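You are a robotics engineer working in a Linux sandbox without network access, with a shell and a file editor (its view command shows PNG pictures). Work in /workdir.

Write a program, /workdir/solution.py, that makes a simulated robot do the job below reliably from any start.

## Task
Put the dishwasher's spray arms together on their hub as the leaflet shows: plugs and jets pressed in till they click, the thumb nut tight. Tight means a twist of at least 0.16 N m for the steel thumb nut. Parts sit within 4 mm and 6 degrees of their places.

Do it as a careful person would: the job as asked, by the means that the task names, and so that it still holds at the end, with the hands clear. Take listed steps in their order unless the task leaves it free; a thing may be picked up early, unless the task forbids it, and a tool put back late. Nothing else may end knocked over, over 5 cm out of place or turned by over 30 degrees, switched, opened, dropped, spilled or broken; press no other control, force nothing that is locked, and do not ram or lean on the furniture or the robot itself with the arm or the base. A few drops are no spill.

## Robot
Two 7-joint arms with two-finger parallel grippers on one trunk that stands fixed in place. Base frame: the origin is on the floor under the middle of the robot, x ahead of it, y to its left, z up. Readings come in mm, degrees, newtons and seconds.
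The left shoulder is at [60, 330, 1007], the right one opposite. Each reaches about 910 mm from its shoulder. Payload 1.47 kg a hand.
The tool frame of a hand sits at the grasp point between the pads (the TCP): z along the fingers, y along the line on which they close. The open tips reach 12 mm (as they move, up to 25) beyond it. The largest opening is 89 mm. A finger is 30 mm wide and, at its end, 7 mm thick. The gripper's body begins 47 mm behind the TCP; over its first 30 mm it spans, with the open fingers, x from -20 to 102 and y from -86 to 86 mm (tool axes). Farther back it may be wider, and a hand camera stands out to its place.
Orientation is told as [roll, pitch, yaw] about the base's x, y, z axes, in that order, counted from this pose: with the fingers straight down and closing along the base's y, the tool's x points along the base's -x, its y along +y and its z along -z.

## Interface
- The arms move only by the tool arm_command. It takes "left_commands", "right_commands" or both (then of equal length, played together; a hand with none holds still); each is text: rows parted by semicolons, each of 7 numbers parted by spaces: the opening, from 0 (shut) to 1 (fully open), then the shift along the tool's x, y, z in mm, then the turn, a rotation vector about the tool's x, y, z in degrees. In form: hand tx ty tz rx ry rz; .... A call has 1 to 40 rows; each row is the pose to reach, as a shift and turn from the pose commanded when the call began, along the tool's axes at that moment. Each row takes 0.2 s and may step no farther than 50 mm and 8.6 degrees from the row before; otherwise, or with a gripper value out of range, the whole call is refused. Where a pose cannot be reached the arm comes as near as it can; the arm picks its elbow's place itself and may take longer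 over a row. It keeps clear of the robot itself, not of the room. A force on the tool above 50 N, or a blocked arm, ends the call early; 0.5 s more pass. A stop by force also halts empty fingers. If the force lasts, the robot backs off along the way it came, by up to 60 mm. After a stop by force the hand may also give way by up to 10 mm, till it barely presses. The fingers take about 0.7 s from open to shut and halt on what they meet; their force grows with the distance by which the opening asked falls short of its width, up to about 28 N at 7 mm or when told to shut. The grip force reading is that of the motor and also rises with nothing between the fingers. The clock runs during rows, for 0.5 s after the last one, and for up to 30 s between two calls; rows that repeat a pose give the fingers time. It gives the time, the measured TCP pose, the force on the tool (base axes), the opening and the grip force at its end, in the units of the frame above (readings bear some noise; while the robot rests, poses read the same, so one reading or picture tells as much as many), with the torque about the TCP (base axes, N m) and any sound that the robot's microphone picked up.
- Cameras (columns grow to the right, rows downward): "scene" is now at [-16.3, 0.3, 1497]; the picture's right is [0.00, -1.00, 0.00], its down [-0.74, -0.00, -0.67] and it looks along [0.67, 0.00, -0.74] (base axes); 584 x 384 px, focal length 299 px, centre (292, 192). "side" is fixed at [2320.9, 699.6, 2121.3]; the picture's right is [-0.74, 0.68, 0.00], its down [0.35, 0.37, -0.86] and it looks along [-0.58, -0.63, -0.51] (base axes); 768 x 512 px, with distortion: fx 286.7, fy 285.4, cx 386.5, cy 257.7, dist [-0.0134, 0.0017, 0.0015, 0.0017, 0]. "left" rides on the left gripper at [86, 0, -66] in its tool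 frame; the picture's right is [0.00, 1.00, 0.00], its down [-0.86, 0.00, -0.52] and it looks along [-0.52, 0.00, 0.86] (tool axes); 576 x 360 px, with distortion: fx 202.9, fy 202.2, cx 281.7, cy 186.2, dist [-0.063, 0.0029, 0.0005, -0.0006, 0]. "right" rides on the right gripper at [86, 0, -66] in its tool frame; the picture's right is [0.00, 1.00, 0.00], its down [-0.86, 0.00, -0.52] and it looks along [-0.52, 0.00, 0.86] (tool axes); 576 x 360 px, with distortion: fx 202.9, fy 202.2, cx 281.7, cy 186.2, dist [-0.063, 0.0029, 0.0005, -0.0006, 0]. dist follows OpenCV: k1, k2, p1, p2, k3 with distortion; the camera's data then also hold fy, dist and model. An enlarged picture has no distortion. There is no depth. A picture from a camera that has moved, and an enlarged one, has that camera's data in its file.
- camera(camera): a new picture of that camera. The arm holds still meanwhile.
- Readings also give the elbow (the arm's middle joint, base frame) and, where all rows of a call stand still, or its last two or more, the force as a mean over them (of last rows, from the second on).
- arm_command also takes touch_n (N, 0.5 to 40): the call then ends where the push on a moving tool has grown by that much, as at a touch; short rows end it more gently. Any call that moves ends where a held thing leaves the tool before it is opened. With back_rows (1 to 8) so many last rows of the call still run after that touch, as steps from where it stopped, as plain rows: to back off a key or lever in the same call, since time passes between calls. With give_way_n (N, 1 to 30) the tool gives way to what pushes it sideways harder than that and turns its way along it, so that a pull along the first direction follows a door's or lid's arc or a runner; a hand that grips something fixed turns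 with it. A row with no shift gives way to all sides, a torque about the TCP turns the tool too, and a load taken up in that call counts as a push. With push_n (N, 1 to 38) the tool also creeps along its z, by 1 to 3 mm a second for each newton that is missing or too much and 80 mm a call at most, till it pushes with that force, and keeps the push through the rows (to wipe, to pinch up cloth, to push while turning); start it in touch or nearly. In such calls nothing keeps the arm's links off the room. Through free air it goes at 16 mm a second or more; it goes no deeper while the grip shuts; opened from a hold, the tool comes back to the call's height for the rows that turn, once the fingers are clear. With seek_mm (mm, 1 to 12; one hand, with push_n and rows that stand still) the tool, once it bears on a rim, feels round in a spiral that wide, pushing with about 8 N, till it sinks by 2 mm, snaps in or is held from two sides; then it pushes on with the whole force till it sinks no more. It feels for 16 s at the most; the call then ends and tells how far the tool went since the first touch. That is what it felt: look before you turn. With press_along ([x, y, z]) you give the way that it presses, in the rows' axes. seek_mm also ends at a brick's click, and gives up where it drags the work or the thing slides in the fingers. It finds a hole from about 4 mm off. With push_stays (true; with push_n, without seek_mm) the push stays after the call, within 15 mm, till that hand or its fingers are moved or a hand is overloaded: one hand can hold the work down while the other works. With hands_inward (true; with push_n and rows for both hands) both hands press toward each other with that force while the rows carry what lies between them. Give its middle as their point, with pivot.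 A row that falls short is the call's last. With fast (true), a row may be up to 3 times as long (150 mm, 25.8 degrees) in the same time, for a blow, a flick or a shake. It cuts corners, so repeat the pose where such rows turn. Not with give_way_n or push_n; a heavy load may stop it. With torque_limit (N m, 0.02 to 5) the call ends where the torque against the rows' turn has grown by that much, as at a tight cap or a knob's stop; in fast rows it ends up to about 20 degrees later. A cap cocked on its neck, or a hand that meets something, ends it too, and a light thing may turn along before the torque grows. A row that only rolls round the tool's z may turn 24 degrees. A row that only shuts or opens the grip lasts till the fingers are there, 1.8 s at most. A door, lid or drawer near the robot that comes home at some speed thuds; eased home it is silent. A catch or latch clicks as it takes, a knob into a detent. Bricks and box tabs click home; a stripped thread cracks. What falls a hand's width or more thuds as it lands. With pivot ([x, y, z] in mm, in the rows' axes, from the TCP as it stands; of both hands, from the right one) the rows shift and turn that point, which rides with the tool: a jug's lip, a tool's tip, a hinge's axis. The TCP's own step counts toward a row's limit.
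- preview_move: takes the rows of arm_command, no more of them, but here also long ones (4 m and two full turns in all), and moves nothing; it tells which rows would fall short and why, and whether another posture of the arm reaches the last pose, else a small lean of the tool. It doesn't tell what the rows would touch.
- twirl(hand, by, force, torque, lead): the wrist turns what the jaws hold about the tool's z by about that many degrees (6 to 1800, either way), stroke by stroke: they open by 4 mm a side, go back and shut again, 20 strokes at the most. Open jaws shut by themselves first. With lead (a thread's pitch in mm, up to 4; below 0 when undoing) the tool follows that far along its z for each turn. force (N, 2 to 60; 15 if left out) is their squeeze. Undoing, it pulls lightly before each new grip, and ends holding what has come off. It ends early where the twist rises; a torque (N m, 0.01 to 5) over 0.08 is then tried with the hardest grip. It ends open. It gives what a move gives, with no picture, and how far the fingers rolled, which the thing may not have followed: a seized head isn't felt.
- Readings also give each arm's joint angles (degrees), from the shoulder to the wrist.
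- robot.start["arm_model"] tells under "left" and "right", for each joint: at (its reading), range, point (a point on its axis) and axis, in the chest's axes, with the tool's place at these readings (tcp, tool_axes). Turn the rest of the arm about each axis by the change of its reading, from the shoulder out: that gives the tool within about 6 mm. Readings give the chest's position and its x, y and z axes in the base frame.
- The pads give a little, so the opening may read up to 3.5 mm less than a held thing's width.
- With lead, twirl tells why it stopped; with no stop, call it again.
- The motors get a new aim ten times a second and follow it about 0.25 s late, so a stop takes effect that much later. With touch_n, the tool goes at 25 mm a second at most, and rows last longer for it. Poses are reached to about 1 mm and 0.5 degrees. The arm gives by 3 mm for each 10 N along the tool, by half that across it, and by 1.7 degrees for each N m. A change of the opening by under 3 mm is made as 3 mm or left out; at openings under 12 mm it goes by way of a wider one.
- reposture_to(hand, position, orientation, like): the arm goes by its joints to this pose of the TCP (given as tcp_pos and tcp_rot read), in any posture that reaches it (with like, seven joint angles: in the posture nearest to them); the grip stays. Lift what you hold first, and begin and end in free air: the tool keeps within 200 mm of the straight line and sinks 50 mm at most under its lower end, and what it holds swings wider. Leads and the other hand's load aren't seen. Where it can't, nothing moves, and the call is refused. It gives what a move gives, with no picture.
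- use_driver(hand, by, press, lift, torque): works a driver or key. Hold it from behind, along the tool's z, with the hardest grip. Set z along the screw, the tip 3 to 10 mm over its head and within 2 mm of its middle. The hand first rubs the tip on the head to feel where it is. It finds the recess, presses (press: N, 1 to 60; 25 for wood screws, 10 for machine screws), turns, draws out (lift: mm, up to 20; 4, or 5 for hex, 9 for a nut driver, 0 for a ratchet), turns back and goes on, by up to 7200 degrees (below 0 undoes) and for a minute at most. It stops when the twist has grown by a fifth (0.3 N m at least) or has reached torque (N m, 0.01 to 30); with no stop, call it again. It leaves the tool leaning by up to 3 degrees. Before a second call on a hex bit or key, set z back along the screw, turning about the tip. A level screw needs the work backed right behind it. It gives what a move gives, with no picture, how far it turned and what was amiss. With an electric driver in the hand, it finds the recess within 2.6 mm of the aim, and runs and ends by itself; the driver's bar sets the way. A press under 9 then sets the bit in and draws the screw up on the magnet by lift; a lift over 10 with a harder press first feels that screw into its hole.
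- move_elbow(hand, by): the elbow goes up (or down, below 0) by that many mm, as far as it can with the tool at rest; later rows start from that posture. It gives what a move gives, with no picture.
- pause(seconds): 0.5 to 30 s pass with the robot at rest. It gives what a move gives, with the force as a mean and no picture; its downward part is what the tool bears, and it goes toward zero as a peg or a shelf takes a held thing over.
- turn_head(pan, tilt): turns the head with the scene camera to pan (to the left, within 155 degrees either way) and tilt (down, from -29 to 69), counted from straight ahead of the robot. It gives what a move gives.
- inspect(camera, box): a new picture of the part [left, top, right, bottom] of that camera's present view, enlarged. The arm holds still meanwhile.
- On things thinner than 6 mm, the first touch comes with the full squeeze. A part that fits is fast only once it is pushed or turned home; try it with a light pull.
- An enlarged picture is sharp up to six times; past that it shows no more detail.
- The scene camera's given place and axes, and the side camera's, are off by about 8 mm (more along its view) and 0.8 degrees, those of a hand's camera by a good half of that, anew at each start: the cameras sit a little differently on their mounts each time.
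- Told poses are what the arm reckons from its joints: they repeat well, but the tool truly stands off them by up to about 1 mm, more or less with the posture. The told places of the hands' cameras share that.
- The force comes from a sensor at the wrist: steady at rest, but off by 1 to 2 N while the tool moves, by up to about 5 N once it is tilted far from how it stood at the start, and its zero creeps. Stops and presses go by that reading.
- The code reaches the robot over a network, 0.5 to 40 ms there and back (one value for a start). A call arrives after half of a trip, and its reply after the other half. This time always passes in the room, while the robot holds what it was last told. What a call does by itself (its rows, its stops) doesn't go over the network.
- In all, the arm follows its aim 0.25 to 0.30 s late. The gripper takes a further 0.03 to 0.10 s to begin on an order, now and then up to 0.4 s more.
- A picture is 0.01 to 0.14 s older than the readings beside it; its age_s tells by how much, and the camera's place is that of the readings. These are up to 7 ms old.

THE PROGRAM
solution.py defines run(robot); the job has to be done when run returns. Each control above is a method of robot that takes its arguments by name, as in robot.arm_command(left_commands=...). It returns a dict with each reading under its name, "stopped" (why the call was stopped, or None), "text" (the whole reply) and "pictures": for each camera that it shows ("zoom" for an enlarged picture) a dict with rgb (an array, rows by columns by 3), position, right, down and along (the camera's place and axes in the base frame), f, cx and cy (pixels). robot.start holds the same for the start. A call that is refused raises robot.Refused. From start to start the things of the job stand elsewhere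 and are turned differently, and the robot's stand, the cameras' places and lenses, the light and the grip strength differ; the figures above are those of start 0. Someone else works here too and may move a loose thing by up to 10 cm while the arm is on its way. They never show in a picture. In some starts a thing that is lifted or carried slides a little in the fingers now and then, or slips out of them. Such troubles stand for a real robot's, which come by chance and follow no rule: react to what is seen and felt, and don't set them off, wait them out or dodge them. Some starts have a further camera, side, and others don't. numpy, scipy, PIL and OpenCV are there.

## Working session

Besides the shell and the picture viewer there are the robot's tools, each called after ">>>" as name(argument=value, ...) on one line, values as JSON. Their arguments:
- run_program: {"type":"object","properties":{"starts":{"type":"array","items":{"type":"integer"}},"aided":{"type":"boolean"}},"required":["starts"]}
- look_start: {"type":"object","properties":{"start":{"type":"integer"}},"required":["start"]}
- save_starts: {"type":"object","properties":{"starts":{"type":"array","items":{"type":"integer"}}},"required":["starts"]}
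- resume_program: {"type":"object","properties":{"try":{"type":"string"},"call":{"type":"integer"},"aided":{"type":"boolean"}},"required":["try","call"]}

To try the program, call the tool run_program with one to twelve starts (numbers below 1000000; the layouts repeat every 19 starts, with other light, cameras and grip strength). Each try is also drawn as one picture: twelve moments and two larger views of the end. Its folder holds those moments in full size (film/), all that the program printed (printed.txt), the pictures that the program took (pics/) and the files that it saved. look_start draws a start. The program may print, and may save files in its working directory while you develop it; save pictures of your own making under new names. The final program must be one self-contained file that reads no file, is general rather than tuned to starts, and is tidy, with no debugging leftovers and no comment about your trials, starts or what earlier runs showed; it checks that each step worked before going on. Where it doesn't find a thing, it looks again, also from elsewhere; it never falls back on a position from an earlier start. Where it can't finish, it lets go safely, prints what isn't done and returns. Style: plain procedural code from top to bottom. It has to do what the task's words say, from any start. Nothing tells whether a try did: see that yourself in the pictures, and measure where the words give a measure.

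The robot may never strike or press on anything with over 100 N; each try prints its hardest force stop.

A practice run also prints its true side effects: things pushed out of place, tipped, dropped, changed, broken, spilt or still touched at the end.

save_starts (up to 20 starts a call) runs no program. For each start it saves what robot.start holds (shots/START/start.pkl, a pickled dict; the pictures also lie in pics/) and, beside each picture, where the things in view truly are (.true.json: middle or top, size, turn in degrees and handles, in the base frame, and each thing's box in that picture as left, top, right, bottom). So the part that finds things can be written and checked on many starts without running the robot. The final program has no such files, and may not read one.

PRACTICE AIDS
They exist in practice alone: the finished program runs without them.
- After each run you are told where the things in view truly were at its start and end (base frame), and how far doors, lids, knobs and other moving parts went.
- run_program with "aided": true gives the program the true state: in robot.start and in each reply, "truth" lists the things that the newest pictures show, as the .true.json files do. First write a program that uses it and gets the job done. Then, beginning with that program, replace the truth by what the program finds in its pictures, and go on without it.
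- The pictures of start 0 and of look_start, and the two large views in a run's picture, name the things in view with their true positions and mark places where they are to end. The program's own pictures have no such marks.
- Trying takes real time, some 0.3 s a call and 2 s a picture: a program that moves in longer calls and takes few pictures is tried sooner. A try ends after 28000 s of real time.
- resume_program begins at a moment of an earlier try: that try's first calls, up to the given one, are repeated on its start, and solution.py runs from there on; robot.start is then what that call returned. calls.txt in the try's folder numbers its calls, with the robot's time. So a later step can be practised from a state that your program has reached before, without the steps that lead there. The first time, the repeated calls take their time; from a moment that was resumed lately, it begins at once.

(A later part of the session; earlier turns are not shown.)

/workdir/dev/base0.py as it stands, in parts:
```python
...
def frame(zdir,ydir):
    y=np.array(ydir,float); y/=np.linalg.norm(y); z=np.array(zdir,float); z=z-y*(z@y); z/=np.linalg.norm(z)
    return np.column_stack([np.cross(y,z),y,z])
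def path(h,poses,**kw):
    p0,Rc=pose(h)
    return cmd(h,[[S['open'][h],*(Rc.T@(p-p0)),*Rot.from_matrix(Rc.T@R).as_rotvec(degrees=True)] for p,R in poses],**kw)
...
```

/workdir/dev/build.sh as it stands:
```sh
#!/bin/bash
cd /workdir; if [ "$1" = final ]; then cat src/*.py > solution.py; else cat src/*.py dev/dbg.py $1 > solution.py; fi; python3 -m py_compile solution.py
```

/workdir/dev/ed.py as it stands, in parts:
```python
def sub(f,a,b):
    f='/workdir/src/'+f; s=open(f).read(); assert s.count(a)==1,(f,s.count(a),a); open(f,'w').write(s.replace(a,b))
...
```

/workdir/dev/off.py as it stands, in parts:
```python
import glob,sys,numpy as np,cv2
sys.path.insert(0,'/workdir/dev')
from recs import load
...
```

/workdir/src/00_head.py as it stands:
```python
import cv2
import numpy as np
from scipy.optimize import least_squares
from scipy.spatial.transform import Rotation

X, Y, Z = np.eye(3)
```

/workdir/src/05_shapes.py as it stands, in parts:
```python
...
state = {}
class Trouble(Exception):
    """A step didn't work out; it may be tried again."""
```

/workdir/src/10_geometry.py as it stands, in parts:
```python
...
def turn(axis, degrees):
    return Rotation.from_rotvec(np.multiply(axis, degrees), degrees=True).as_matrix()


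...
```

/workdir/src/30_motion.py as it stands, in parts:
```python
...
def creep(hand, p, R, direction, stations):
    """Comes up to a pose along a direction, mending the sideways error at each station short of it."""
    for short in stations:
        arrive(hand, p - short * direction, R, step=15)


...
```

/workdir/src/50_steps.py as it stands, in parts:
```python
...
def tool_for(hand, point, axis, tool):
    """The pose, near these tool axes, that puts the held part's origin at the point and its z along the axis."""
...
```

```bash
cd /workdir && head -c 29000 src/50_steps.py
```

```text
# ---------------------------------------------------------------- picking up and putting down

def grasp_for(hand, name, p, R, camera_side):
    """The tool's pose for gripping a part that lies at p and R."""
    width = WIDTH[name]
    if abs(R[2, 2]) < 0.5:
        axis = level(R[:, 2])
        for roll in (0, 10, -10, 20, -20, 30, -30):
            tool = turn(axis, roll) @ leaning(bearing(camera_side * axis), 0)
            tcp = p + (PLUG_STUB + 17) * axis - 14 * tool[:, 2]
            if slack(hand, tcp + 60 * Z, tool) > 10:
                break
        return tcp, tool
    if 'arm' in name:
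        tool = leaning(wrap(bearing(R[:, 0]) + 80, 180) - 80, 25)
    else:
        tool = leaning(radial(hand, p), 40)
    return p + GRIP_HEIGHT[name] * Z - lowest_corner(tool, width) - 2 * level(tool[:, 2]), tool


def pick_up(hand, name, p, R, camera_side=1):
    """Grips a loose part, looking at it again on the way down, and lifts it."""
    for height in (85, 85, 85, 35):
        tcp, tool = grasp_for(hand, name, p, R, camera_side)
        if height < 85 or np.linalg.norm(position(hand) - tcp - height * Z) > 10:
            travel(hand, tcp + height * Z, tool, WIDTH[name] + 18)
            quality, p, R = examine(hand, name, middle_of(name, p, R), 14 if height == 85 else 6)
            if quality < 0.35:
                raise Trouble(f'the {name} is not where it was')
    tcp, tool = grasp_for(hand, name, p, R, camera_side)
    arrive(hand, tcp + 22 * Z, tool)
    note_free_force(hand)
    if move(hand, tcp, tool, step=4, touch_n=5):
        unload(hand)
        if position(hand)[2] > tcp[2] + 4:
            raise Trouble(f'the fingers met something on the way down to the {name}')
        shift(hand, 2 * Z)
    if abs(set_fingers(hand, 0) - WIDTH[name] + 0.5) > 3.5:
        set_fingers(hand, WIDTH[name] + 18)
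        raise Trouble(f'the fingers did not close on the {name}')
    tcp, tool = pose(hand)
    state['held'][hand] = {'name': name, 'p': (p - tcp) @ tool * [1, 0, 1], 'R': tool.T @ R, 'side': camera_side}
    state['taken at'][hand] = tcp, tool
    shift(hand, 25 * Z, step=6)
    see_held(hand)


def put_back(hand):
    """Sets the held part down where it was taken from."""
    p, R = state['taken at'][hand]
    park(OTHER[hand])
    travel(hand, p + 45 * Z, R)
    note_free_force(hand)
    move(hand, p - 6 * Z, R, step=3, touch_n=3)
    let_go(hand, 45 * Z)


def tool_for(hand, point, axis, tool):
    """The pose, near these tool axes, that puts the held part's origin at the point and its z along the axis."""
    held = state['held'][hand]
    swing = np.cross(tool @ held['R'][:, 2], axis)
    angle = np.degrees(np.arctan2(np.linalg.norm(swing), tool @ held['R'][:, 2] @ axis))
    tool = turn(swing / (np.linalg.norm(swing) + 1e-12), angle) @ tool
    return point - tool @ held['p'], tool


def held_origin(hand):
    p, R = pose(hand)
    return p + R @ state['held'][hand]['p']


def line_up(hand, point, axis, tool):
    """Brings the held part to a point, coming down the axis, with a last look at how it sits in the fingers."""
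    creep(hand, *tool_for(hand, point, axis, tool), -axis, (22, 10))
    see_held(hand)
    creep(hand, *tool_for(hand, point, axis, tool), -axis, (6, 3, 0))


def let_go(hand, retreat, wider=16):
    unload(hand)
    set_fingers(hand, reading(hand, 'gripper_width') + wider)
    shift(hand, retreat, step=15)


# ---------------------------------------------------------------- the hub

def hub_in_reach():
    """Whether the right hand, which gets at the small parts, reaches both ends of an arm on the hub."""
    return np.linalg.norm(level(state['hub'] - SHOULDER['right'])) < state['hub range'] and 45 < state['hub'][1] < 150


def place_for_hub(view):
    """The spot nearest the robot, in front of both hands, at which the hub stands clear of the trays."""
    mask = cv2.morphologyEx(colour_mask(view, 'tray').astype(np.uint8), cv2.MORPH_OPEN, np.ones((3, 3)))
    trays = []
    for contour in cv2.findContours(mask, cv2.RETR_EXTERNAL, cv2.CHAIN_APPROX_SIMPLE)[0]:
        rim = np.float32([sight_point(view, pixel + 0.5, state['table']['left'] + 14)[:2] for pixel in contour[:, 0]])
        if cv2.contourArea(rim) > 4000 and on_table(rim.mean(0)):
            trays.append(cv2.boxPoints(cv2.minAreaRect(rim)))
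    spots = [np.array([x, y, 0.0]) for x in range(720, 800, 2) for y in range(60, 140, 5)
             if all(cv2.pointPolygonTest(tray, (x, y), True) < -HUB_RADIUS - 9 for tray in trays)]
    if not spots:
        raise Trouble('there is no room for the hub')
    return min(spots, key=lambda spot: np.linalg.norm(level(spot - SHOULDER['right'])) + 0.8 * abs(spot[1] - 90))


def lose_hub(what):
    state['hub known'] = False
    raise Trouble(f'{what} is not where it was')


def grip_hub(hand):
    """Grips the hub by its spindle, or by the thin arm's boss. Gives the TCP from the hub's foot and the way out."""
    width, height = (36, 112) if 'thin arm' in state['mounted'] else (16, 90 if 'thick arm' in state['mounted'] else 52)
    hub = hub_at(hand)
    tool = leaning(radial(hand, hub), 40 if np.linalg.norm(level(hub - SHOULDER[hand])) < 820 else 52)
    grip = height * Z - lowest_corner(tool, width) - 4 * level(tool[:, 2])
    way_out = (110 + max(90 - height, 0)) * Z - 70 * level(tool[:, 2])
    travel(hand, hub + grip + way_out, tool, width + 30)
    if not see_hub(hand):
        lose_hub('the hub')
    hub = hub_at(hand)
    note_free_force(hand)
    if (move(hand, hub + grip + 0.35 * way_out, tool, step=8, touch_n=6)
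            or move(hand, hub + grip, tool, step=5, touch_n=6) or abs(set_fingers(hand, 0) - width) > 4):
        let_go(hand, way_out, 30)
        lose_hub('the hub')
    return grip, way_out


def fetch_hub():
    """Finds the hub and, unless it stands well, slides it to where both hands can work on it."""
    park('right')
    goal = place_for_hub(search_hub('left'))
    state['hub range'] = max(np.linalg.norm(level(goal - SHOULDER['right'])) + 8, 815)
    for _ in range(3):
        if hub_in_reach():
            break
        grip, way_out = grip_hub('left')
        hub = state['hub']
        corner = np.array([goal[0], hub[1], 0] if goal[0] > hub[0] else [hub[0], goal[1], 0])
        for spot, tolerance in ((corner, 15), (goal, 3)):
            for _ in range(6):
                lack = level(spot + grip - position('left'))
                if np.linalg.norm(lack) < tolerance or shift('left', lack, step=8):
                    break
        let_go('left', way_out, 30)
        if not see_hub('left', level(goal) + state['table']['left'] * Z):
            lose_hub('the hub')
    if not hub_in_reach():
        raise Trouble('the hub could not be brought into reach')
    state['hub known'] = True
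    if 'thick arm' in state['mounted']:
        survey_hub('left')


def confirm_hub(hand):
    """Measures the hub from where the hand is; if it has been moved, it will have to be fetched again."""
    if not (see_hub(hand) and hub_in_reach()):
        lose_hub('the hub')


def survey_hub(hand):
    """Looks down on the hub and measures where it stands and how its arms are turned."""
    hub = hub_at(hand)
    toward = radial(hand, hub)
    travel(hand, hub + 225 * Z - 95 * heading(toward), leaning(toward, 42))
    confirm_hub(hand)
    see_arms(hand)


def turn_arm(name, yaw):
    """Swings an arm on the hub to a yaw, with the left hand's fingers astride it."""
    if name == 'thin arm':
        radius, width = 135, 12
    else:
        radius, width = (226, 34) if 'thin arm' in state['mounted'] else (170, 31)
    centre = hub_at('left') + (SEAT[name] + HEIGHT[name] / 2) * Z
    poses = []
    for angle in np.linspace(state['yaw'][name], yaw, 2 + min(int(abs(yaw - state['yaw'][name]) / 1.5), 36)):
        roll = turn(heading(angle), 20 + max(-95 - min(yaw, state['yaw'][name]), 0))
        tool = roll @ leaning(angle, 25)
        poses.append((centre - radius * heading(angle) - roll @ (7 * Z) - lowest_corner(tool, width), tool))
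    park('right')
    p, R = poses[0]
    travel('left', p - 70 * R[:, 2], R, width + 18)
    if move('left', p, R, step=6, touch_n=4):
        shift('left', -70 * R[:, 2])
        lose_hub(f'the {name}')
    set_fingers('left', width + 2)
    follow('left', poses[1:] + poses[-1:] * 2)
    set_fingers('left', width + 14)
    shift('left', -70 * poses[-1][1][:, 2], step=12)
    survey_hub('left')


def working_yaw():
    """Square to the right arm's reach, an arm on the hub has both ends equally near."""
    return radial('right', state['hub']) - 90


def prepare(hand, arm=None):
    """Sees to it that the hub stands well, the arm to be worked on lies well and the other hand is out of the way."""
    if not state['hub known']:
        if state['held']['left']:
            put_back('left')
        fetch_hub()
    if arm and not state['held']['left'] and abs(state['yaw'][arm] - working_yaw()) > 7:
        turn_arm(arm, working_yaw())
    park(OTHER[hand])


def take(hand, name):
    """Finds a part and picks it up, unless the hand holds it already."""
    if state['held'][hand]:
        return
    p, R = search(hand, name)
    if 'arm' in name:
        state.setdefault('lay', wrap(bearing(R[:, 0]) + 90, 180) - 90)
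    if name == 'plug':
        end = max(state['open ends'], key=lambda end: end * -R[1, 2])
        pick_up(hand, name, p, R, -end)
    else:
        pick_up(hand, name, p, R)


# ---------------------------------------------------------------- the leaflet's steps

def over_stud(hand, name, tool):
    """Brings the held part to just above the stud."""
    p, R = tool_for(hand, hub_at(hand) + (STUD_TOP + 28) * Z, Z, tool)
    aside = 45 * R[:, 1] if 'arm' in name else 0
    travel(hand, p - 50 * heading(bearing(R[:, 2])) + aside, R)
    confirm_hub(hand)
    line_up(hand, hub_at(hand) + (STUD_TOP + 3) * Z, Z, tool)


def thread_on(hand, name):
    """Slides the ring or an arm down the spindle and lets it go."""
    take(hand, name)
    yaw = state['yaw'].get('thick arm', working_yaw())
    tool = leaning(radial(hand, state['hub']), 40) if name == 'ring' else leaning(yaw, 25)
    over_stud(hand, name, tool)
    # The spindle would meet the gripper's body before the ring is quite down; it slides the rest by itself.
    bottom = state['table'][hand] + SEAT[name] + (10 if name == 'ring' else 0)
    note_free_force(hand)
    shift(hand, (bottom - held_origin(hand)[2]) * Z, step=5, touch_n=7)
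    unload(hand)
    if held_origin(hand)[2] > state['table'][hand] + 105:
        rise(hand)
        raise Trouble(f'the {name} did not go onto the spindle')
    if not shift(hand, 9 * tool[:, 1], step=2, touch_n=3):
        rise(hand)
        lose_hub('the spindle')
    let_go(hand, 30 * Z - 40 * tool[:, 2])
    state['mounted'].append(name)
    state['yaw'][name] = yaw


def mount(hand, name):
    """Puts the ring or an arm on the hub and checks that it lies on its seat."""
    prepare(hand, 'thick arm' if name == 'thin arm' else None)
    if name not in state['mounted']:
        thread_on(hand, name)
    survey_hub(hand)
    p = hub_at(hand) + SEAT[name] * Z
    view = look(hand, p + HEIGHT[name] * Z, 40)
    quality, q, _ = fit(view, SHAPES[name][:2], p, np.eye(3), [2, 2, 4, 0, 0, 0],
                        placed(SHAPES['hub'], hub_at(hand), np.eye(3)))
    if quality < 0.3 or abs(q[2] - p[2]) > 4:
        raise Trouble(f'the {name} does not sit on the hub')


def outward(end):
    """The direction from the hub to the thick arm's right (1) or left (-1) end."""
    return end * heading(state['yaw']['thick arm'])


def mouth_at(hand, end):
    return hub_at(hand) + (SEAT['thick arm'] + TUBE_HEIGHT) * Z + TUBE_END * outward(end)


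def see_end(hand, end):
    """Measures an end of the thick arm and notes whether it is open. Gives the middle of its mouth."""
    hub = mouth_at(hand, 0)
    view = look(hand, mouth_at(hand, end), 60)
    turns = [turn(Z, bearing(outward(end)) + a) @ turn(Y, 90) for a in np.arange(-12, 12.1, 0.5)]
    brightness = np.asarray(view['rgb'], np.float32).max(2)
    for plugged, shape in ((True, PLUGGED_END), (False, OPEN_END)):
        _, p, R = best_of(view, shape, [(hub + TUBE_END * R[:, 2], R) for R in turns], 6 if plugged else 3, 1.5)
        quality, p, R = fit(view, shape, p, R, [2, 2, 1, 0, 0, 0.5], span=2.0)
        patch = p + np.array([[0, across, along] for across in range(-10, 11, 5) for along in (-3, 0, 3)]) @ R.T
        beyond, steel = (np.median(sample(brightness, project(view, patch + along * R[:, 2]))) for along in (9, -30))
        if quality > 0.4 and (beyond < 0.55 * steel or not plugged):
            state['open ends'] = state['open ends'] - {end} if plugged else state['open ends'] | {end}
            state['yaw']['thick arm'] = bearing(end * (p - hub))
            return p
    lose_hub('the end of the thick arm')


def plug_tool():
    """Tool axes for holding a plug at either end: leaning over from the right arm's side, the camera to the left."""
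    return turn(outward(1), 43) @ leaning(bearing(outward(-1)), 0)


def start_plug():
    """Sticks a plug into an open end of the thick arm."""
    prepare('right', 'thick arm')
    take('right', 'plug')
    end = -state['held']['right']['side']
    p, R = tool_for('right', mouth_at('right', end), outward(end), plug_tool())
    travel('right', p - 65 * R[:, 2] - 45 * R[:, 0], R)
    mouth = see_end('right', end)
    if end not in state['open ends']:
        put_back('right')
        raise Trouble('that end has its plug already')
    out = outward(end)
    p, R = tool_for('right', mouth + 25 * out, out, plug_tool())
    arrive('right', p - 50 * R[:, 2], R)
    line_up('right', mouth + 3 * out, out, plug_tool())
    note_free_force('right')
    touched = shift('right', -26 * out, step=2, touch_n=5)
    if not touched or (mouth - held_origin('right')) @ out < 6.5:
        unload('right')
        shift('right', 35 * out, step=8)
        raise Trouble('the plug did not go into the tube')
    let_go('right', -65 * R[:, 2])
    state['open ends'] -= {end}


def fit_plugs():
    """Sticks both plugs in and presses them home, one hand against the other, so that the hub isn't pushed away."""
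    while state['open ends']:
        start_plug()
    if not state['hub known']:
        prepare('left', 'thick arm')
    for hand in HANDS:
        end = -SIDE[hand]
        out = outward(end)
        if hand == 'left':
            tool = leaning(bearing(-out), 25)
        else:
            tool = turn(out, 45) @ turn(np.cross(Z, out), 6) @ leaning(bearing(-out), 0)
        corner = max((tool @ [x, 0, tip_length(0) - 0.5] for x in (-15, 15)), key=lambda c: -c @ out)
        travel(hand, mouth_at(hand, end) + 54 * out - corner - 75 * tool[:, 2], tool, 40)
        back = see_end(hand, end) + 19 * out
        if state['open ends']:
            raise Trouble('a plug is not in its tube')
        set_fingers(hand, 0)
        creep(hand, back - corner - 2 * Z + 6 * out, tool, -out, (20, 8, 0))
    touched = [shift(hand, 15 * outward(SIDE[hand]), step=2, touch_n=3) for hand in HANDS]
    for force in (18, 26, 32, 38) if all(touched) else ():
        # The right arm, at full stretch, is the softer one and has farther to go for the same force.
        p, R = pose('right')
        both_follow({'right': [(p + 3 * outward(-1), R)] * 10, 'left': [pose('left')] * 10},
                    push_n=force, hands_inward=True)
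        if state['clicks'] >= 2:
            break
    both_follow({hand: [(position(hand) + k * outward(-SIDE[hand]), pose(hand)[1]) for k in range(8, 65, 8)]
                 for hand in HANDS})
    for hand in HANDS:
        shift(hand, -60 * pose(hand)[1][:, 2])
        park(hand)
    if not all(touched):
        lose_hub('a plug')
    if state['clicks'] < 2:
        raise Trouble('a plug did not click')


def socket_at(hand, at):
    return hub_at(hand) + (SEAT['thin arm'] + SOCKET_TOP) * Z + at * heading(state['yaw']['thin arm'])


def see_socket(hand, at, name):
    """Measures a socket of the thin arm and notes whether its jet is in it. Gives the middle of its mouth."""
    hub = socket_at(hand, 0)
    view = look(hand, socket_at(hand, at) + 5 * Z, 40)
    turns = np.degrees(np.arange(-24, 25, 4) / abs(at)) + state['yaw']['thin arm']
    for filled, shape in ((True, FILLED_SOCKET), (False, EMPTY_SOCKET)):
        _, p, R = best_of(view, shape, [(hub + at * heading(yaw), np.eye(3)) for yaw in turns], 4, 0.7)
        quality, p, R = fit(view, shape, p, R, [2, 2, 1, 0, 0, 0], span=1.0)
        if quality > 0.45 and (not filled or colour_share(view, name, p - 8 * Z, R) > 0.4):
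            state['filled'] = state['filled'] | {at} if filled else state['filled'] - {at}
            state['yaw']['thin arm'] = bearing((p - hub) * at)
            return p
    lose_hub('a socket of the thin arm')


def start_jet(name, at):
    """Sticks a jet into the socket that lies so far along the thin arm."""
    take('right', name)
    toward = radial('right', socket_at('right', at))
    tool = leaning(toward, 40)
    travel('right', *tool_for('right', socket_at('right', at) + 35 * Z - 40 * heading(toward), Z, tool))
    mouth = see_socket('right', at, name)
    if at in state['filled']:
        put_back('right')
        return
    line_up('right', mouth + 3 * Z, Z, tool)
    note_free_force('right')
    touched = shift('right', -26 * Z, step=2, touch_n=4)
    if not touched or mouth[2] - held_origin('right')[2] < 3 + abs(at) / 24:  # the arm tips a little under the touch
        unload('right')
        shift('right', 30 * Z, step=8)
        raise Trouble(f'the {name} did not go into its socket')
    let_go('right', 32 * Z)
    state['filled'] |= {at}


def press_jet(hand, name, at, force):
    """Presses on a jet's top with shut fingers."""
    mouth = socket_at(hand, at)
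    tool = leaning(radial(hand, mouth), np.clip(0.13 * (np.linalg.norm(level(mouth - SHOULDER[hand])) - 490), 15, 40))
    travel(hand, mouth + 34 * Z - lowest_corner(tool, 0), tool, 32)
    mouth = see_socket(hand, at, name)
    if at not in state['filled']:
        raise Trouble(f'the {name} is not in its socket')
    set_fingers(hand, 0)
    creep(hand, mouth + 21 * Z - lowest_corner(tool, 0), tool, -Z, (4, 0))
    note_free_force(hand)
    if shift(hand, -20 * Z, step=2, touch_n=4):
        # The arm gives outward under the load; aimed a little inward, the fingertips stay on the jet.
        shift(hand, (1.5 * force + 10) * turn(tool[:, 1], -11) @ -Z, step=2, touch_n=force)
    unload(hand)
    shift(hand, 22 * Z, step=8)


def press_jet_braced(name, at):
    """Presses an outer jet as hard as need be, while the other hand holds the hub down against tipping."""
    hand = 'right' if at > 0 else 'left'
    holder = OTHER[hand]
    park(hand)
    _, way_out = grip_hub(holder)
    follow(holder, [pose(holder)] * 6, push_n=12, press_along=(-Z @ pose(holder)[1]).tolist(), push_stays=True)
    try:
        press_jet(hand, name, at, 38)
    finally:
        park(hand)
        let_go(holder, way_out, 30)


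def fit_jet(name, at):
    """Puts a jet into its socket and presses it, harder and harder, till it clicks."""
    prepare('right', 'thin arm')
    if at not in state['filled']:
        start_jet(name, at)
    for force in (21, 28, 38):
        if force > 30 and abs(at) > HUB_RADIUS:
            press_jet_braced(name, at)
        else:
            press_jet('right', name, at, force)
        if state['clicks']:
            return
    raise Trouble(f'the {name} did not click')


def nut_pose(angle):
    """The right hand's pose for gripping the nut on the stud, swung round it by an angle."""
    tool = leaning(radial('right', state['nut']) + angle, 40)
    return state['nut'] + GRIP_HEIGHT['nut'] * Z - lowest_corner(tool, WIDTH['nut']) - 2 * level(tool[:, 2]), tool


def regrip_nut(angle):
    """Swings the open fingers round the nut and shuts them on it. Gives the twist that is read with them open."""
    now = wrap(bearing(pose('right')[1][:, 2]) - radial('right', state['nut']))
    poses = [nut_pose(a) for a in np.linspace(now, angle, 2 + int(abs(angle - now) / 7))[1:]]
    follow('right', poses + poses[-1:] * 2)
    note_free_force('right')
    free_twist = twist_on_nut()
    if abs(set_fingers('right', 0) - WIDTH['nut']) > 4:
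        set_fingers('right', 48)
        lose_hub('the nut')
    return free_twist


def twist_on_nut():
    """The torque with which the right hand turns the nut home, as the wrist reads it."""
    lever = (position('right') - state['nut']) / 1000
    return (reading('right', 'torque') + np.cross(lever, reading('right', 'ft_force')))[2]


def turn_nut(degrees, sink, **options):
    """Turns the gripped nut clockwise while sinking by some mm. Tells whether the hand was stopped."""
    (p, R), axis = pose('right'), state['nut']
    poses = [(axis + turn(Z, -degrees * k) @ (p - axis) - sink * k * Z, turn(Z, -degrees * k) @ R)
             for k in np.linspace(0, 1, 2 + int(degrees / 5.5))[1:]]
    return follow('right', poses + poses[-1:] * 2, **options)


def release_nut(sunk):
    """Opens the fingers. The load that they lose tells which way the nut's axis was off."""
    load = reading('right', 'ft_force')
    set_fingers('right', 48)
    state['nut'] = state['nut'] + np.clip(0.06 * level(load - reading('right', 'ft_force')), -0.4, 0.4)
    state['nut'][2] = max(state['nut'][2] - sunk, state['table']['right'] + SEAT['nut'])


def start_nut():
    """Sets the nut on the stud and gives it a first turn."""
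    take('right', 'nut')
    over_stud('right', 'nut', leaning(radial('right', state['hub']) + 30, 40))
    if not shift('right', -12 * Z, step=1.5, touch_n=3):
        rise('right')
        lose_hub('the stud')
    state['nut'] = held_origin('right')
    turn_nut(70, 2.0)
    release_nut(0)
    state['mounted'].append('nut')


def return_to_nut():
    """Brings the fingers back round a nut that was left on the stud."""
    survey_hub('right')
    state['nut'] = level(state['hub']) + state['nut'][2] * Z
    p, R = nut_pose(0)
    travel('right', p + 45 * Z, R, 48)
    move('right', p, R, step=5, touch_n=6)
    width = set_fingers('right', 0)
    set_fingers('right', 48)
    if abs(width - WIDTH['nut']) > 4:
        state['mounted'].remove('nut')
        raise Trouble('the nut is not on the stud')


def tighten_nut():
    """Turns the nut on in small steps. Tells whether the twist came to well over what is asked."""
    free_twist, twist = regrip_nut(15), 0
    for _ in range(16):
        turn_nut(1.5, 0)
        twist = max(twist, twist_on_nut() - free_twist)
        if twist > 2 * TIGHT:
            break
    release_nut(0)
    return twist > 1.4 * TIGHT


def screw_nut():
    """Turns the nut down the stud, nearly a quarter turn at a time, till it is tight."""
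    prepare('right')
    if 'nut' not in state['mounted']:
        start_nut()
    else:
        return_to_nut()
    for _ in range(45):
        regrip_nut(40)
        stopped = turn_nut(80, PITCH * 80 / 360, torque_limit=1.5 * TIGHT)
        release_nut(PITCH * 80 / 360)
        if stopped and tighten_nut():
            shift('right', 50 * Z)
            return
    regrip_nut(0)
    height = position('right')[2]
    if not shift('right', 20 * Z, step=2, touch_n=4) and position('right')[2] > height + 15:
        p, R = pose('right')
        state['held']['right'] = {'name': 'nut', 'p': (state['nut'] + 20 * Z - p) @ R, 'R': R.T}
        state['mounted'].remove('nut')
    raise Trouble('the nut did not get tight')


def square_arms():
    """Lays the arms on the hub in line with each other, as the leaflet draws them."""
    prepare('left')
    survey_hub('left')
    for name in ('thick arm', 'thin arm') * 2:
        yaw = state['lay'] if name == 'thick arm' else state['yaw']['thick arm']
        if abs(state['yaw'][name] - yaw) > 2:
            turn_arm(name, yaw)
    if abs(state['yaw']['thin arm'] - state['yaw']['thick arm']) > 3:
        raise Trouble('the arms are not in line')


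def attempt(what, step, *arguments):
    """Tries a step several times. Tells whether it worked."""
    state['clicks'] = 0
    for _ in range(7):
        try:
            for hand in HANDS:
                if not state['held'][hand] and not state['opening'][hand] and reading(hand, 'gripper_width') > 3:
                    let_go(hand, 40 * Z)
            step(*arguments)
            return True
        except (Trouble, state['robot'].Refused) as trouble:
            print(f'{what}: {trouble}')
    return False


def fresh_state(robot):
    state.update({'robot': robot, 'readings': dict(robot.start), 'clicks': 0, 'lens': {}, 'taken at': {},
                  'opening': dict.fromkeys(HANDS, 88.8), 'held': dict.fromkeys(HANDS),
                  'free force': dict.fromkeys(HANDS, np.zeros(3)), 'correction': dict.fromkeys(HANDS, np.zeros(6)),
                  'table': dict.fromkeys(HANDS, 740.0), 'doubt': dict.fromkeys(HANDS, 6.0),
                  'hub known': False, 'mounted': [], 'yaw': {}, 'open ends': {1, -1}, 'filled': set()})


def get_ready():
    for hand in HANDS:
        note_lens(hand)
    for hand in HANDS:
        reposture(hand, np.array([500.0, 300.0 * SIDE[hand], 980.0]), leaning(0, 15))


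def clear_hands():
    for hand in HANDS:
        if state['held'][hand]:
            put_back(hand)
        park(hand)


def run(robot):
    fresh_state(robot)
    steps = [('getting ready', get_ready),
             ('checking the right camera', calibrate, 'right', 'ring'),
             ('checking the left camera', calibrate, 'left', 'thick arm'),
             ('the bearing ring', mount, 'right', 'ring'),
             ('the thick arm', mount, 'left', 'thick arm'),
             ('the plugs', fit_plugs),
             ('the thin arm', mount, 'left', 'thin arm'),
             ('the right blue jet', fit_jet, 'blue jet', 170),
             ('the left blue jet', fit_jet, 'blue jet', -170),
             ('the right yellow jet', fit_jet, 'yellow jet', 80),
             ('the left yellow jet', fit_jet, 'yellow jet', -80),
             ('the thumb nut', screw_nut),
             ('lining the arms up', square_arms)]
    for index, step in enumerate(steps):
        if not attempt(*step):
            print('Not done: ' + ', '.join(step[0] for step in steps[index:]))
            break
    attempt('clearing the hands', clear_hands)
```

```bash
cd /workdir && tail -c +29001 src/50_steps.py
```

```text
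(no output)
```

```bash
cd /workdir && cat dev/ed.py dev/tr.sh dev/sum.sh dev/L.sh && cat dev/dbg.py
```

```text
def sub(f,a,b):
    f='/workdir/src/'+f; s=open(f).read(); assert s.count(a)==1,(f,s.count(a),a); open(f,'w').write(s.replace(a,b))
def between(f,a,b,new):
    f='/workdir/src/'+f; s=open(f).read(); i=s.index(a); j=s.index(b,i+1) if b else len(s); open(f,'w').write(s[:i]+new+s[j:])
#!/bin/bash
# troubles only
for d in /workdir/runs/$1*; do echo "--- $(basename $d)"; grep -v -E '^(  #|> |== )' $d/log.txt | cut -c1-170 | uniq -c; grep -E 'REFUSED|thud|crack|left the tool|leaves' $d/log.txt | sed -E 's/ p=.* j=[-0-9 ]*/ /' | cut -c1-200; tail -1 $d/log.txt; done
#!/bin/bash
# sum.sh run-prefix : findings and troubles
d=$(ls -d /workdir/runs/$1* | head -1); grep -v -E '^  #' $d/log.txt | cut -c1-${2:-190}
#!/bin/bash
# L.sh run from to [width]: calls from..to, short form
d=$(ls -d /workdir/runs/$1* | head -1); awk -v a=$2 -v b=$3 '{ if ($1 ~ /^#/) n=substr($1,2)+0; if (n>=a && n<=b) print }' $d/log.txt | sed -E 's/ t=[0-9.]+//; s/stopped in row ([0-9]+) \([a-z ]+\): the (force on the tool changed|torque grew).*/STOP\1 \2/' | ( [ -z "$T" ] && sed -E 's/ T=[^w]* w=/ w=/' || cat ) | ( [ -z "$J" ] && sed -E 's/ j=[-0-9 ]*/ /' || cat ) | cut -c1-${4:-170}


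# ================= practice-only logging
import pickle as _pk, traceback as _tb, builtins as _b, time as _time, inspect as _ins
np.set_printoptions(suppress=True,precision=1,linewidth=200)
_LOG=open('log.txt','w'); _REC=[]; _D={'n':0,'truth':[],'seen':{},'depth':0}
def print(*a): _LOG.write(' '.join(str(x) for x in a)+'\n'); _LOG.flush()
_NM={'hub':'hub','ring':'ring','thick arm':'thick','thin arm':'thin','plug':'plug','blue jet':'blue','yellow jet':'yellow','nut':'nut'}
def _tr(name,mid):
    T=[t for t in _D['truth'] if _NM[name] in t['name']]
    if not T: return 'no truth'
    t=min(T,key=lambda t:np.linalg.norm(np.array(t['centre'])-mid)); return f"err={mid-t['centre']} tyaw={t['yaw']} tilt={t['tilt']}"
_call=call
def call(control,**k):
    _D['n']+=1
    try: r=_call(control,**k)
    except Exception as e: print(f"  #{_D['n']} {control} REFUSED {e}"); raise
    if 'truth' in r and r.get('pictures'):
        _D['truth']=r['truth']
        for t in r['truth']:
            if 'tray' in t['name'] or 'hub' in t['name'] or 'leaflet' in t['name']:
                o=_D['seen'].get(t['name'])
                if o is not None and np.abs(np.array(o)-t['centre']).max()>3: print('!! moved',t['name'],o,t['centre'],t['yaw'])
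                _D['seen'][t['name']]=t['centre']
    if control not in('inspect','camera'):
        ex=' | '.join(l[:230] for l in r['text'].split('\n') if not l.startswith(('left_','right_','time_s','chest','head pan','left joints allow','right joints allow','stops so far','left joints','right joints')))
        for h in('left','right'):
            if h+'_commands' in k or k.get('hand')==h:
                f=lambda v:' '.join(f'{x:g}' for x in v)
                print(f"  #{_D['n']} t={r['time_s']} {h[0]} p={f(r[h+'_tcp_pos'])} r={f(r[h+'_tcp_rot'])} F={f(r[h+'_ft_force'])} T={f(r[h+'_torque'])} w={r[h+'_gripper_width']} j={f(np.round(r[h+'_joint angles']))} {'' if control=='arm_command' else control} {ex}")
    else: _D['pic']={a:b for a,b in list(r['pictures'].values())[0].items() if a!='rgb'}
    return r
_look=look
def look(hand,at=None,half=None,into_hand=False):
    v=_look(hand,at,half,into_hand); fr=_ins.stack()
    _REC.append(dict(n=_D['n'],h=hand,tag=fr[1].function,up=[f.function for f in fr[2:7]],cam=_D['pic'],pose=pose(hand),w=float(reading(hand,'gripper_width')),truth=_D['truth'],zoom=True,into=into_hand,fits=[],
        state=_pk.loads(_pk.dumps({k:x for k,x in state.items() if k not in('robot','readings')}))))
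    v['rec']=_REC[-1]; return v
_fit=fit
def fit(view,shape,p,R,freedom,screens=(),**k):
    o=_fit(view,shape,p,R,freedom,screens,**k); view['rec']['fits'].append(dict(q=o[0],p=o[1],R=o[2],p0=p,R0=R,shape=shape,screens=list(screens))); _D['q']=_D.get('q',[])[-3:]+[round(float(o[0]),2)]; _D['qs'].append(round(float(o[0]),2)); return o
_D['qs']=[]
def _wrap(name,tell):
    f=globals()[name]
    def g(*a,**k):
        _D['qs']=[]; o=None
        try:
            o=f(*a,**k); return o
        finally:
            try: print(f"> {len(_REC)-1} {name} {' '.join(str(x) for x in a if isinstance(x,(str,int)))} q={_D['qs'][-7:]}",tell(o,*a))
            except Exception as e: print(f"> {len(_REC)-1} {name} q={_D['qs'][-7:]} FAILED")
    globals()[name]=g
_wrap('examine',lambda o,h,n,*a:f"{middle_of(n,*o[1:])} z={o[2][:,2].round(1)} yaw={bearing(o[2][:,0]):.1f} "+_tr(n,middle_of(n,*o[1:])))
_wrap('see_hub',lambda o,h,*a:f"{o} {state['hub']} "+_tr('hub',state['hub']+64.5*Z))
_wrap('see_arms',lambda o,h:f"{ {k:round(float(v),1) for k,v in state['yaw'].items()} } true "+str([t['yaw'] for t in _D['truth'] if 'wash' in t['name'] or 'rinse arm' in t['name']]))
def _held(o,h):
    H=state['held'][h]; p,R=pose(h); m=middle_of(H['name'],H['p'],H['R']); z=H['R'][:,2]
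    return f"{H['name']} mid={m} pitch={np.degrees(np.arctan2(z[0],-z[2])):.1f} "+_tr(H['name'],p+R@m)
_wrap('see_held',_held)
def _end(o,h,end):
    T=[t for t in _D['truth'] if 'wash' in t['name']]
    return f"{o} open={state['open ends']} yaw={state['yaw']['thick arm']:.1f} "+(f"err={o-T[0]['centre']-end*205*heading(T[0]['yaw'])} tyaw={T[0]['yaw']}" if T else '')
_wrap('see_end',_end)
def _sock(o,h,at,n):
    T=[t for t in _D['truth'] if 'rinse arm' in t['name']]
    return f"{o} {at in state['filled']} yaw={state['yaw']['thin arm']:.1f} "+(f"err={o-T[0]['centre']-at*heading(T[0]['yaw'])-11.5*Z} tyaw={T[0]['yaw']}" if T else '')
_wrap('see_socket',_sock)
_wrap('calibrate',lambda o,h,n:f"{state['correction'][h].round(2).tolist()} table={state['table'][h]:.1f}")
_wrap('place_for_hub',lambda o,v:o)
_attempt=attempt
def attempt(what,step,*a):
    print('==',what,'#',_D['n'],'cpu',round(_time.process_time())); o=_attempt(what,step,*a); _pk.dump(_REC,open('rec.pkl','wb')); return o
_run=run
def run(robot):
    try: _run(robot)
    except Exception: print(_tb.format_exc())
    _pk.dump(_REC,open('rec.pkl','wb')); print('== end #',_D['n'],'cpu',round(_time.process_time()))
```

```bash
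cd /workdir && cat > /tmp/e.py <<'EOF'
import sys; sys.path.insert(0,'/workdir/dev')
from ed import *
sub('00_head.py','import cv2\n','''"""Puts the dishwasher's spray arms together on their hub.

In the leaflet's order: bearing ring, thick arm, its two plugs, thin arm, its four jets (blue outside, yellow
inside), thumb nut. Every part is found by fitting its shape to pictures from the hands' cameras. Each step is
checked by sight, force or sound, and tried again if it did not work.

Units: mm, degrees, N and N m, in the base frame. A pose is a position p and a matrix R of axes.
"""
import cv2
''')
sub('50_steps.py','''    creep(hand, *tool_for(hand, point, axis, tool), -axis, (22, 10))
''','''    if state['misses'] > 1:  # the very same aim would only miss again
        point = point + 1.2 * turn(axis, 137 * state['misses']) @ tool[:, 1]
    creep(hand, *tool_for(hand, point, axis, tool), -axis, (22, 10))
''')
sub('50_steps.py','''def let_go(hand, retreat, wider=16):''','''def missed(what):
    state['misses'] += 1
    raise Trouble(what)


def let_go(hand, retreat, wider=16):''')
sub('50_steps.py',"raise Trouble(f'the {name} did not go onto the spindle')","missed(f'the {name} did not go onto the spindle')")
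sub('50_steps.py',"raise Trouble('the plug did not go into the tube')","missed('the plug did not go into the tube')")
sub('50_steps.py',"raise Trouble(f'the {name} did not go into its socket')","missed(f'the {name} did not go into its socket')")
sub('50_steps.py',"""    state['clicks'] = 0
    for _ in range(7):""","""    state['clicks'] = state['misses'] = 0
    for _ in range(7):""")
sub('50_steps.py',"""    state['open ends'] -= {end}
""","""    state['open ends'] -= {end}
    state['misses'] = 0
""")
EOF
python3 /tmp/e.py && dev/build.sh && python3 dev/lint.py
```

```text
unused top: {'run'}
long: [] lines 1383
```

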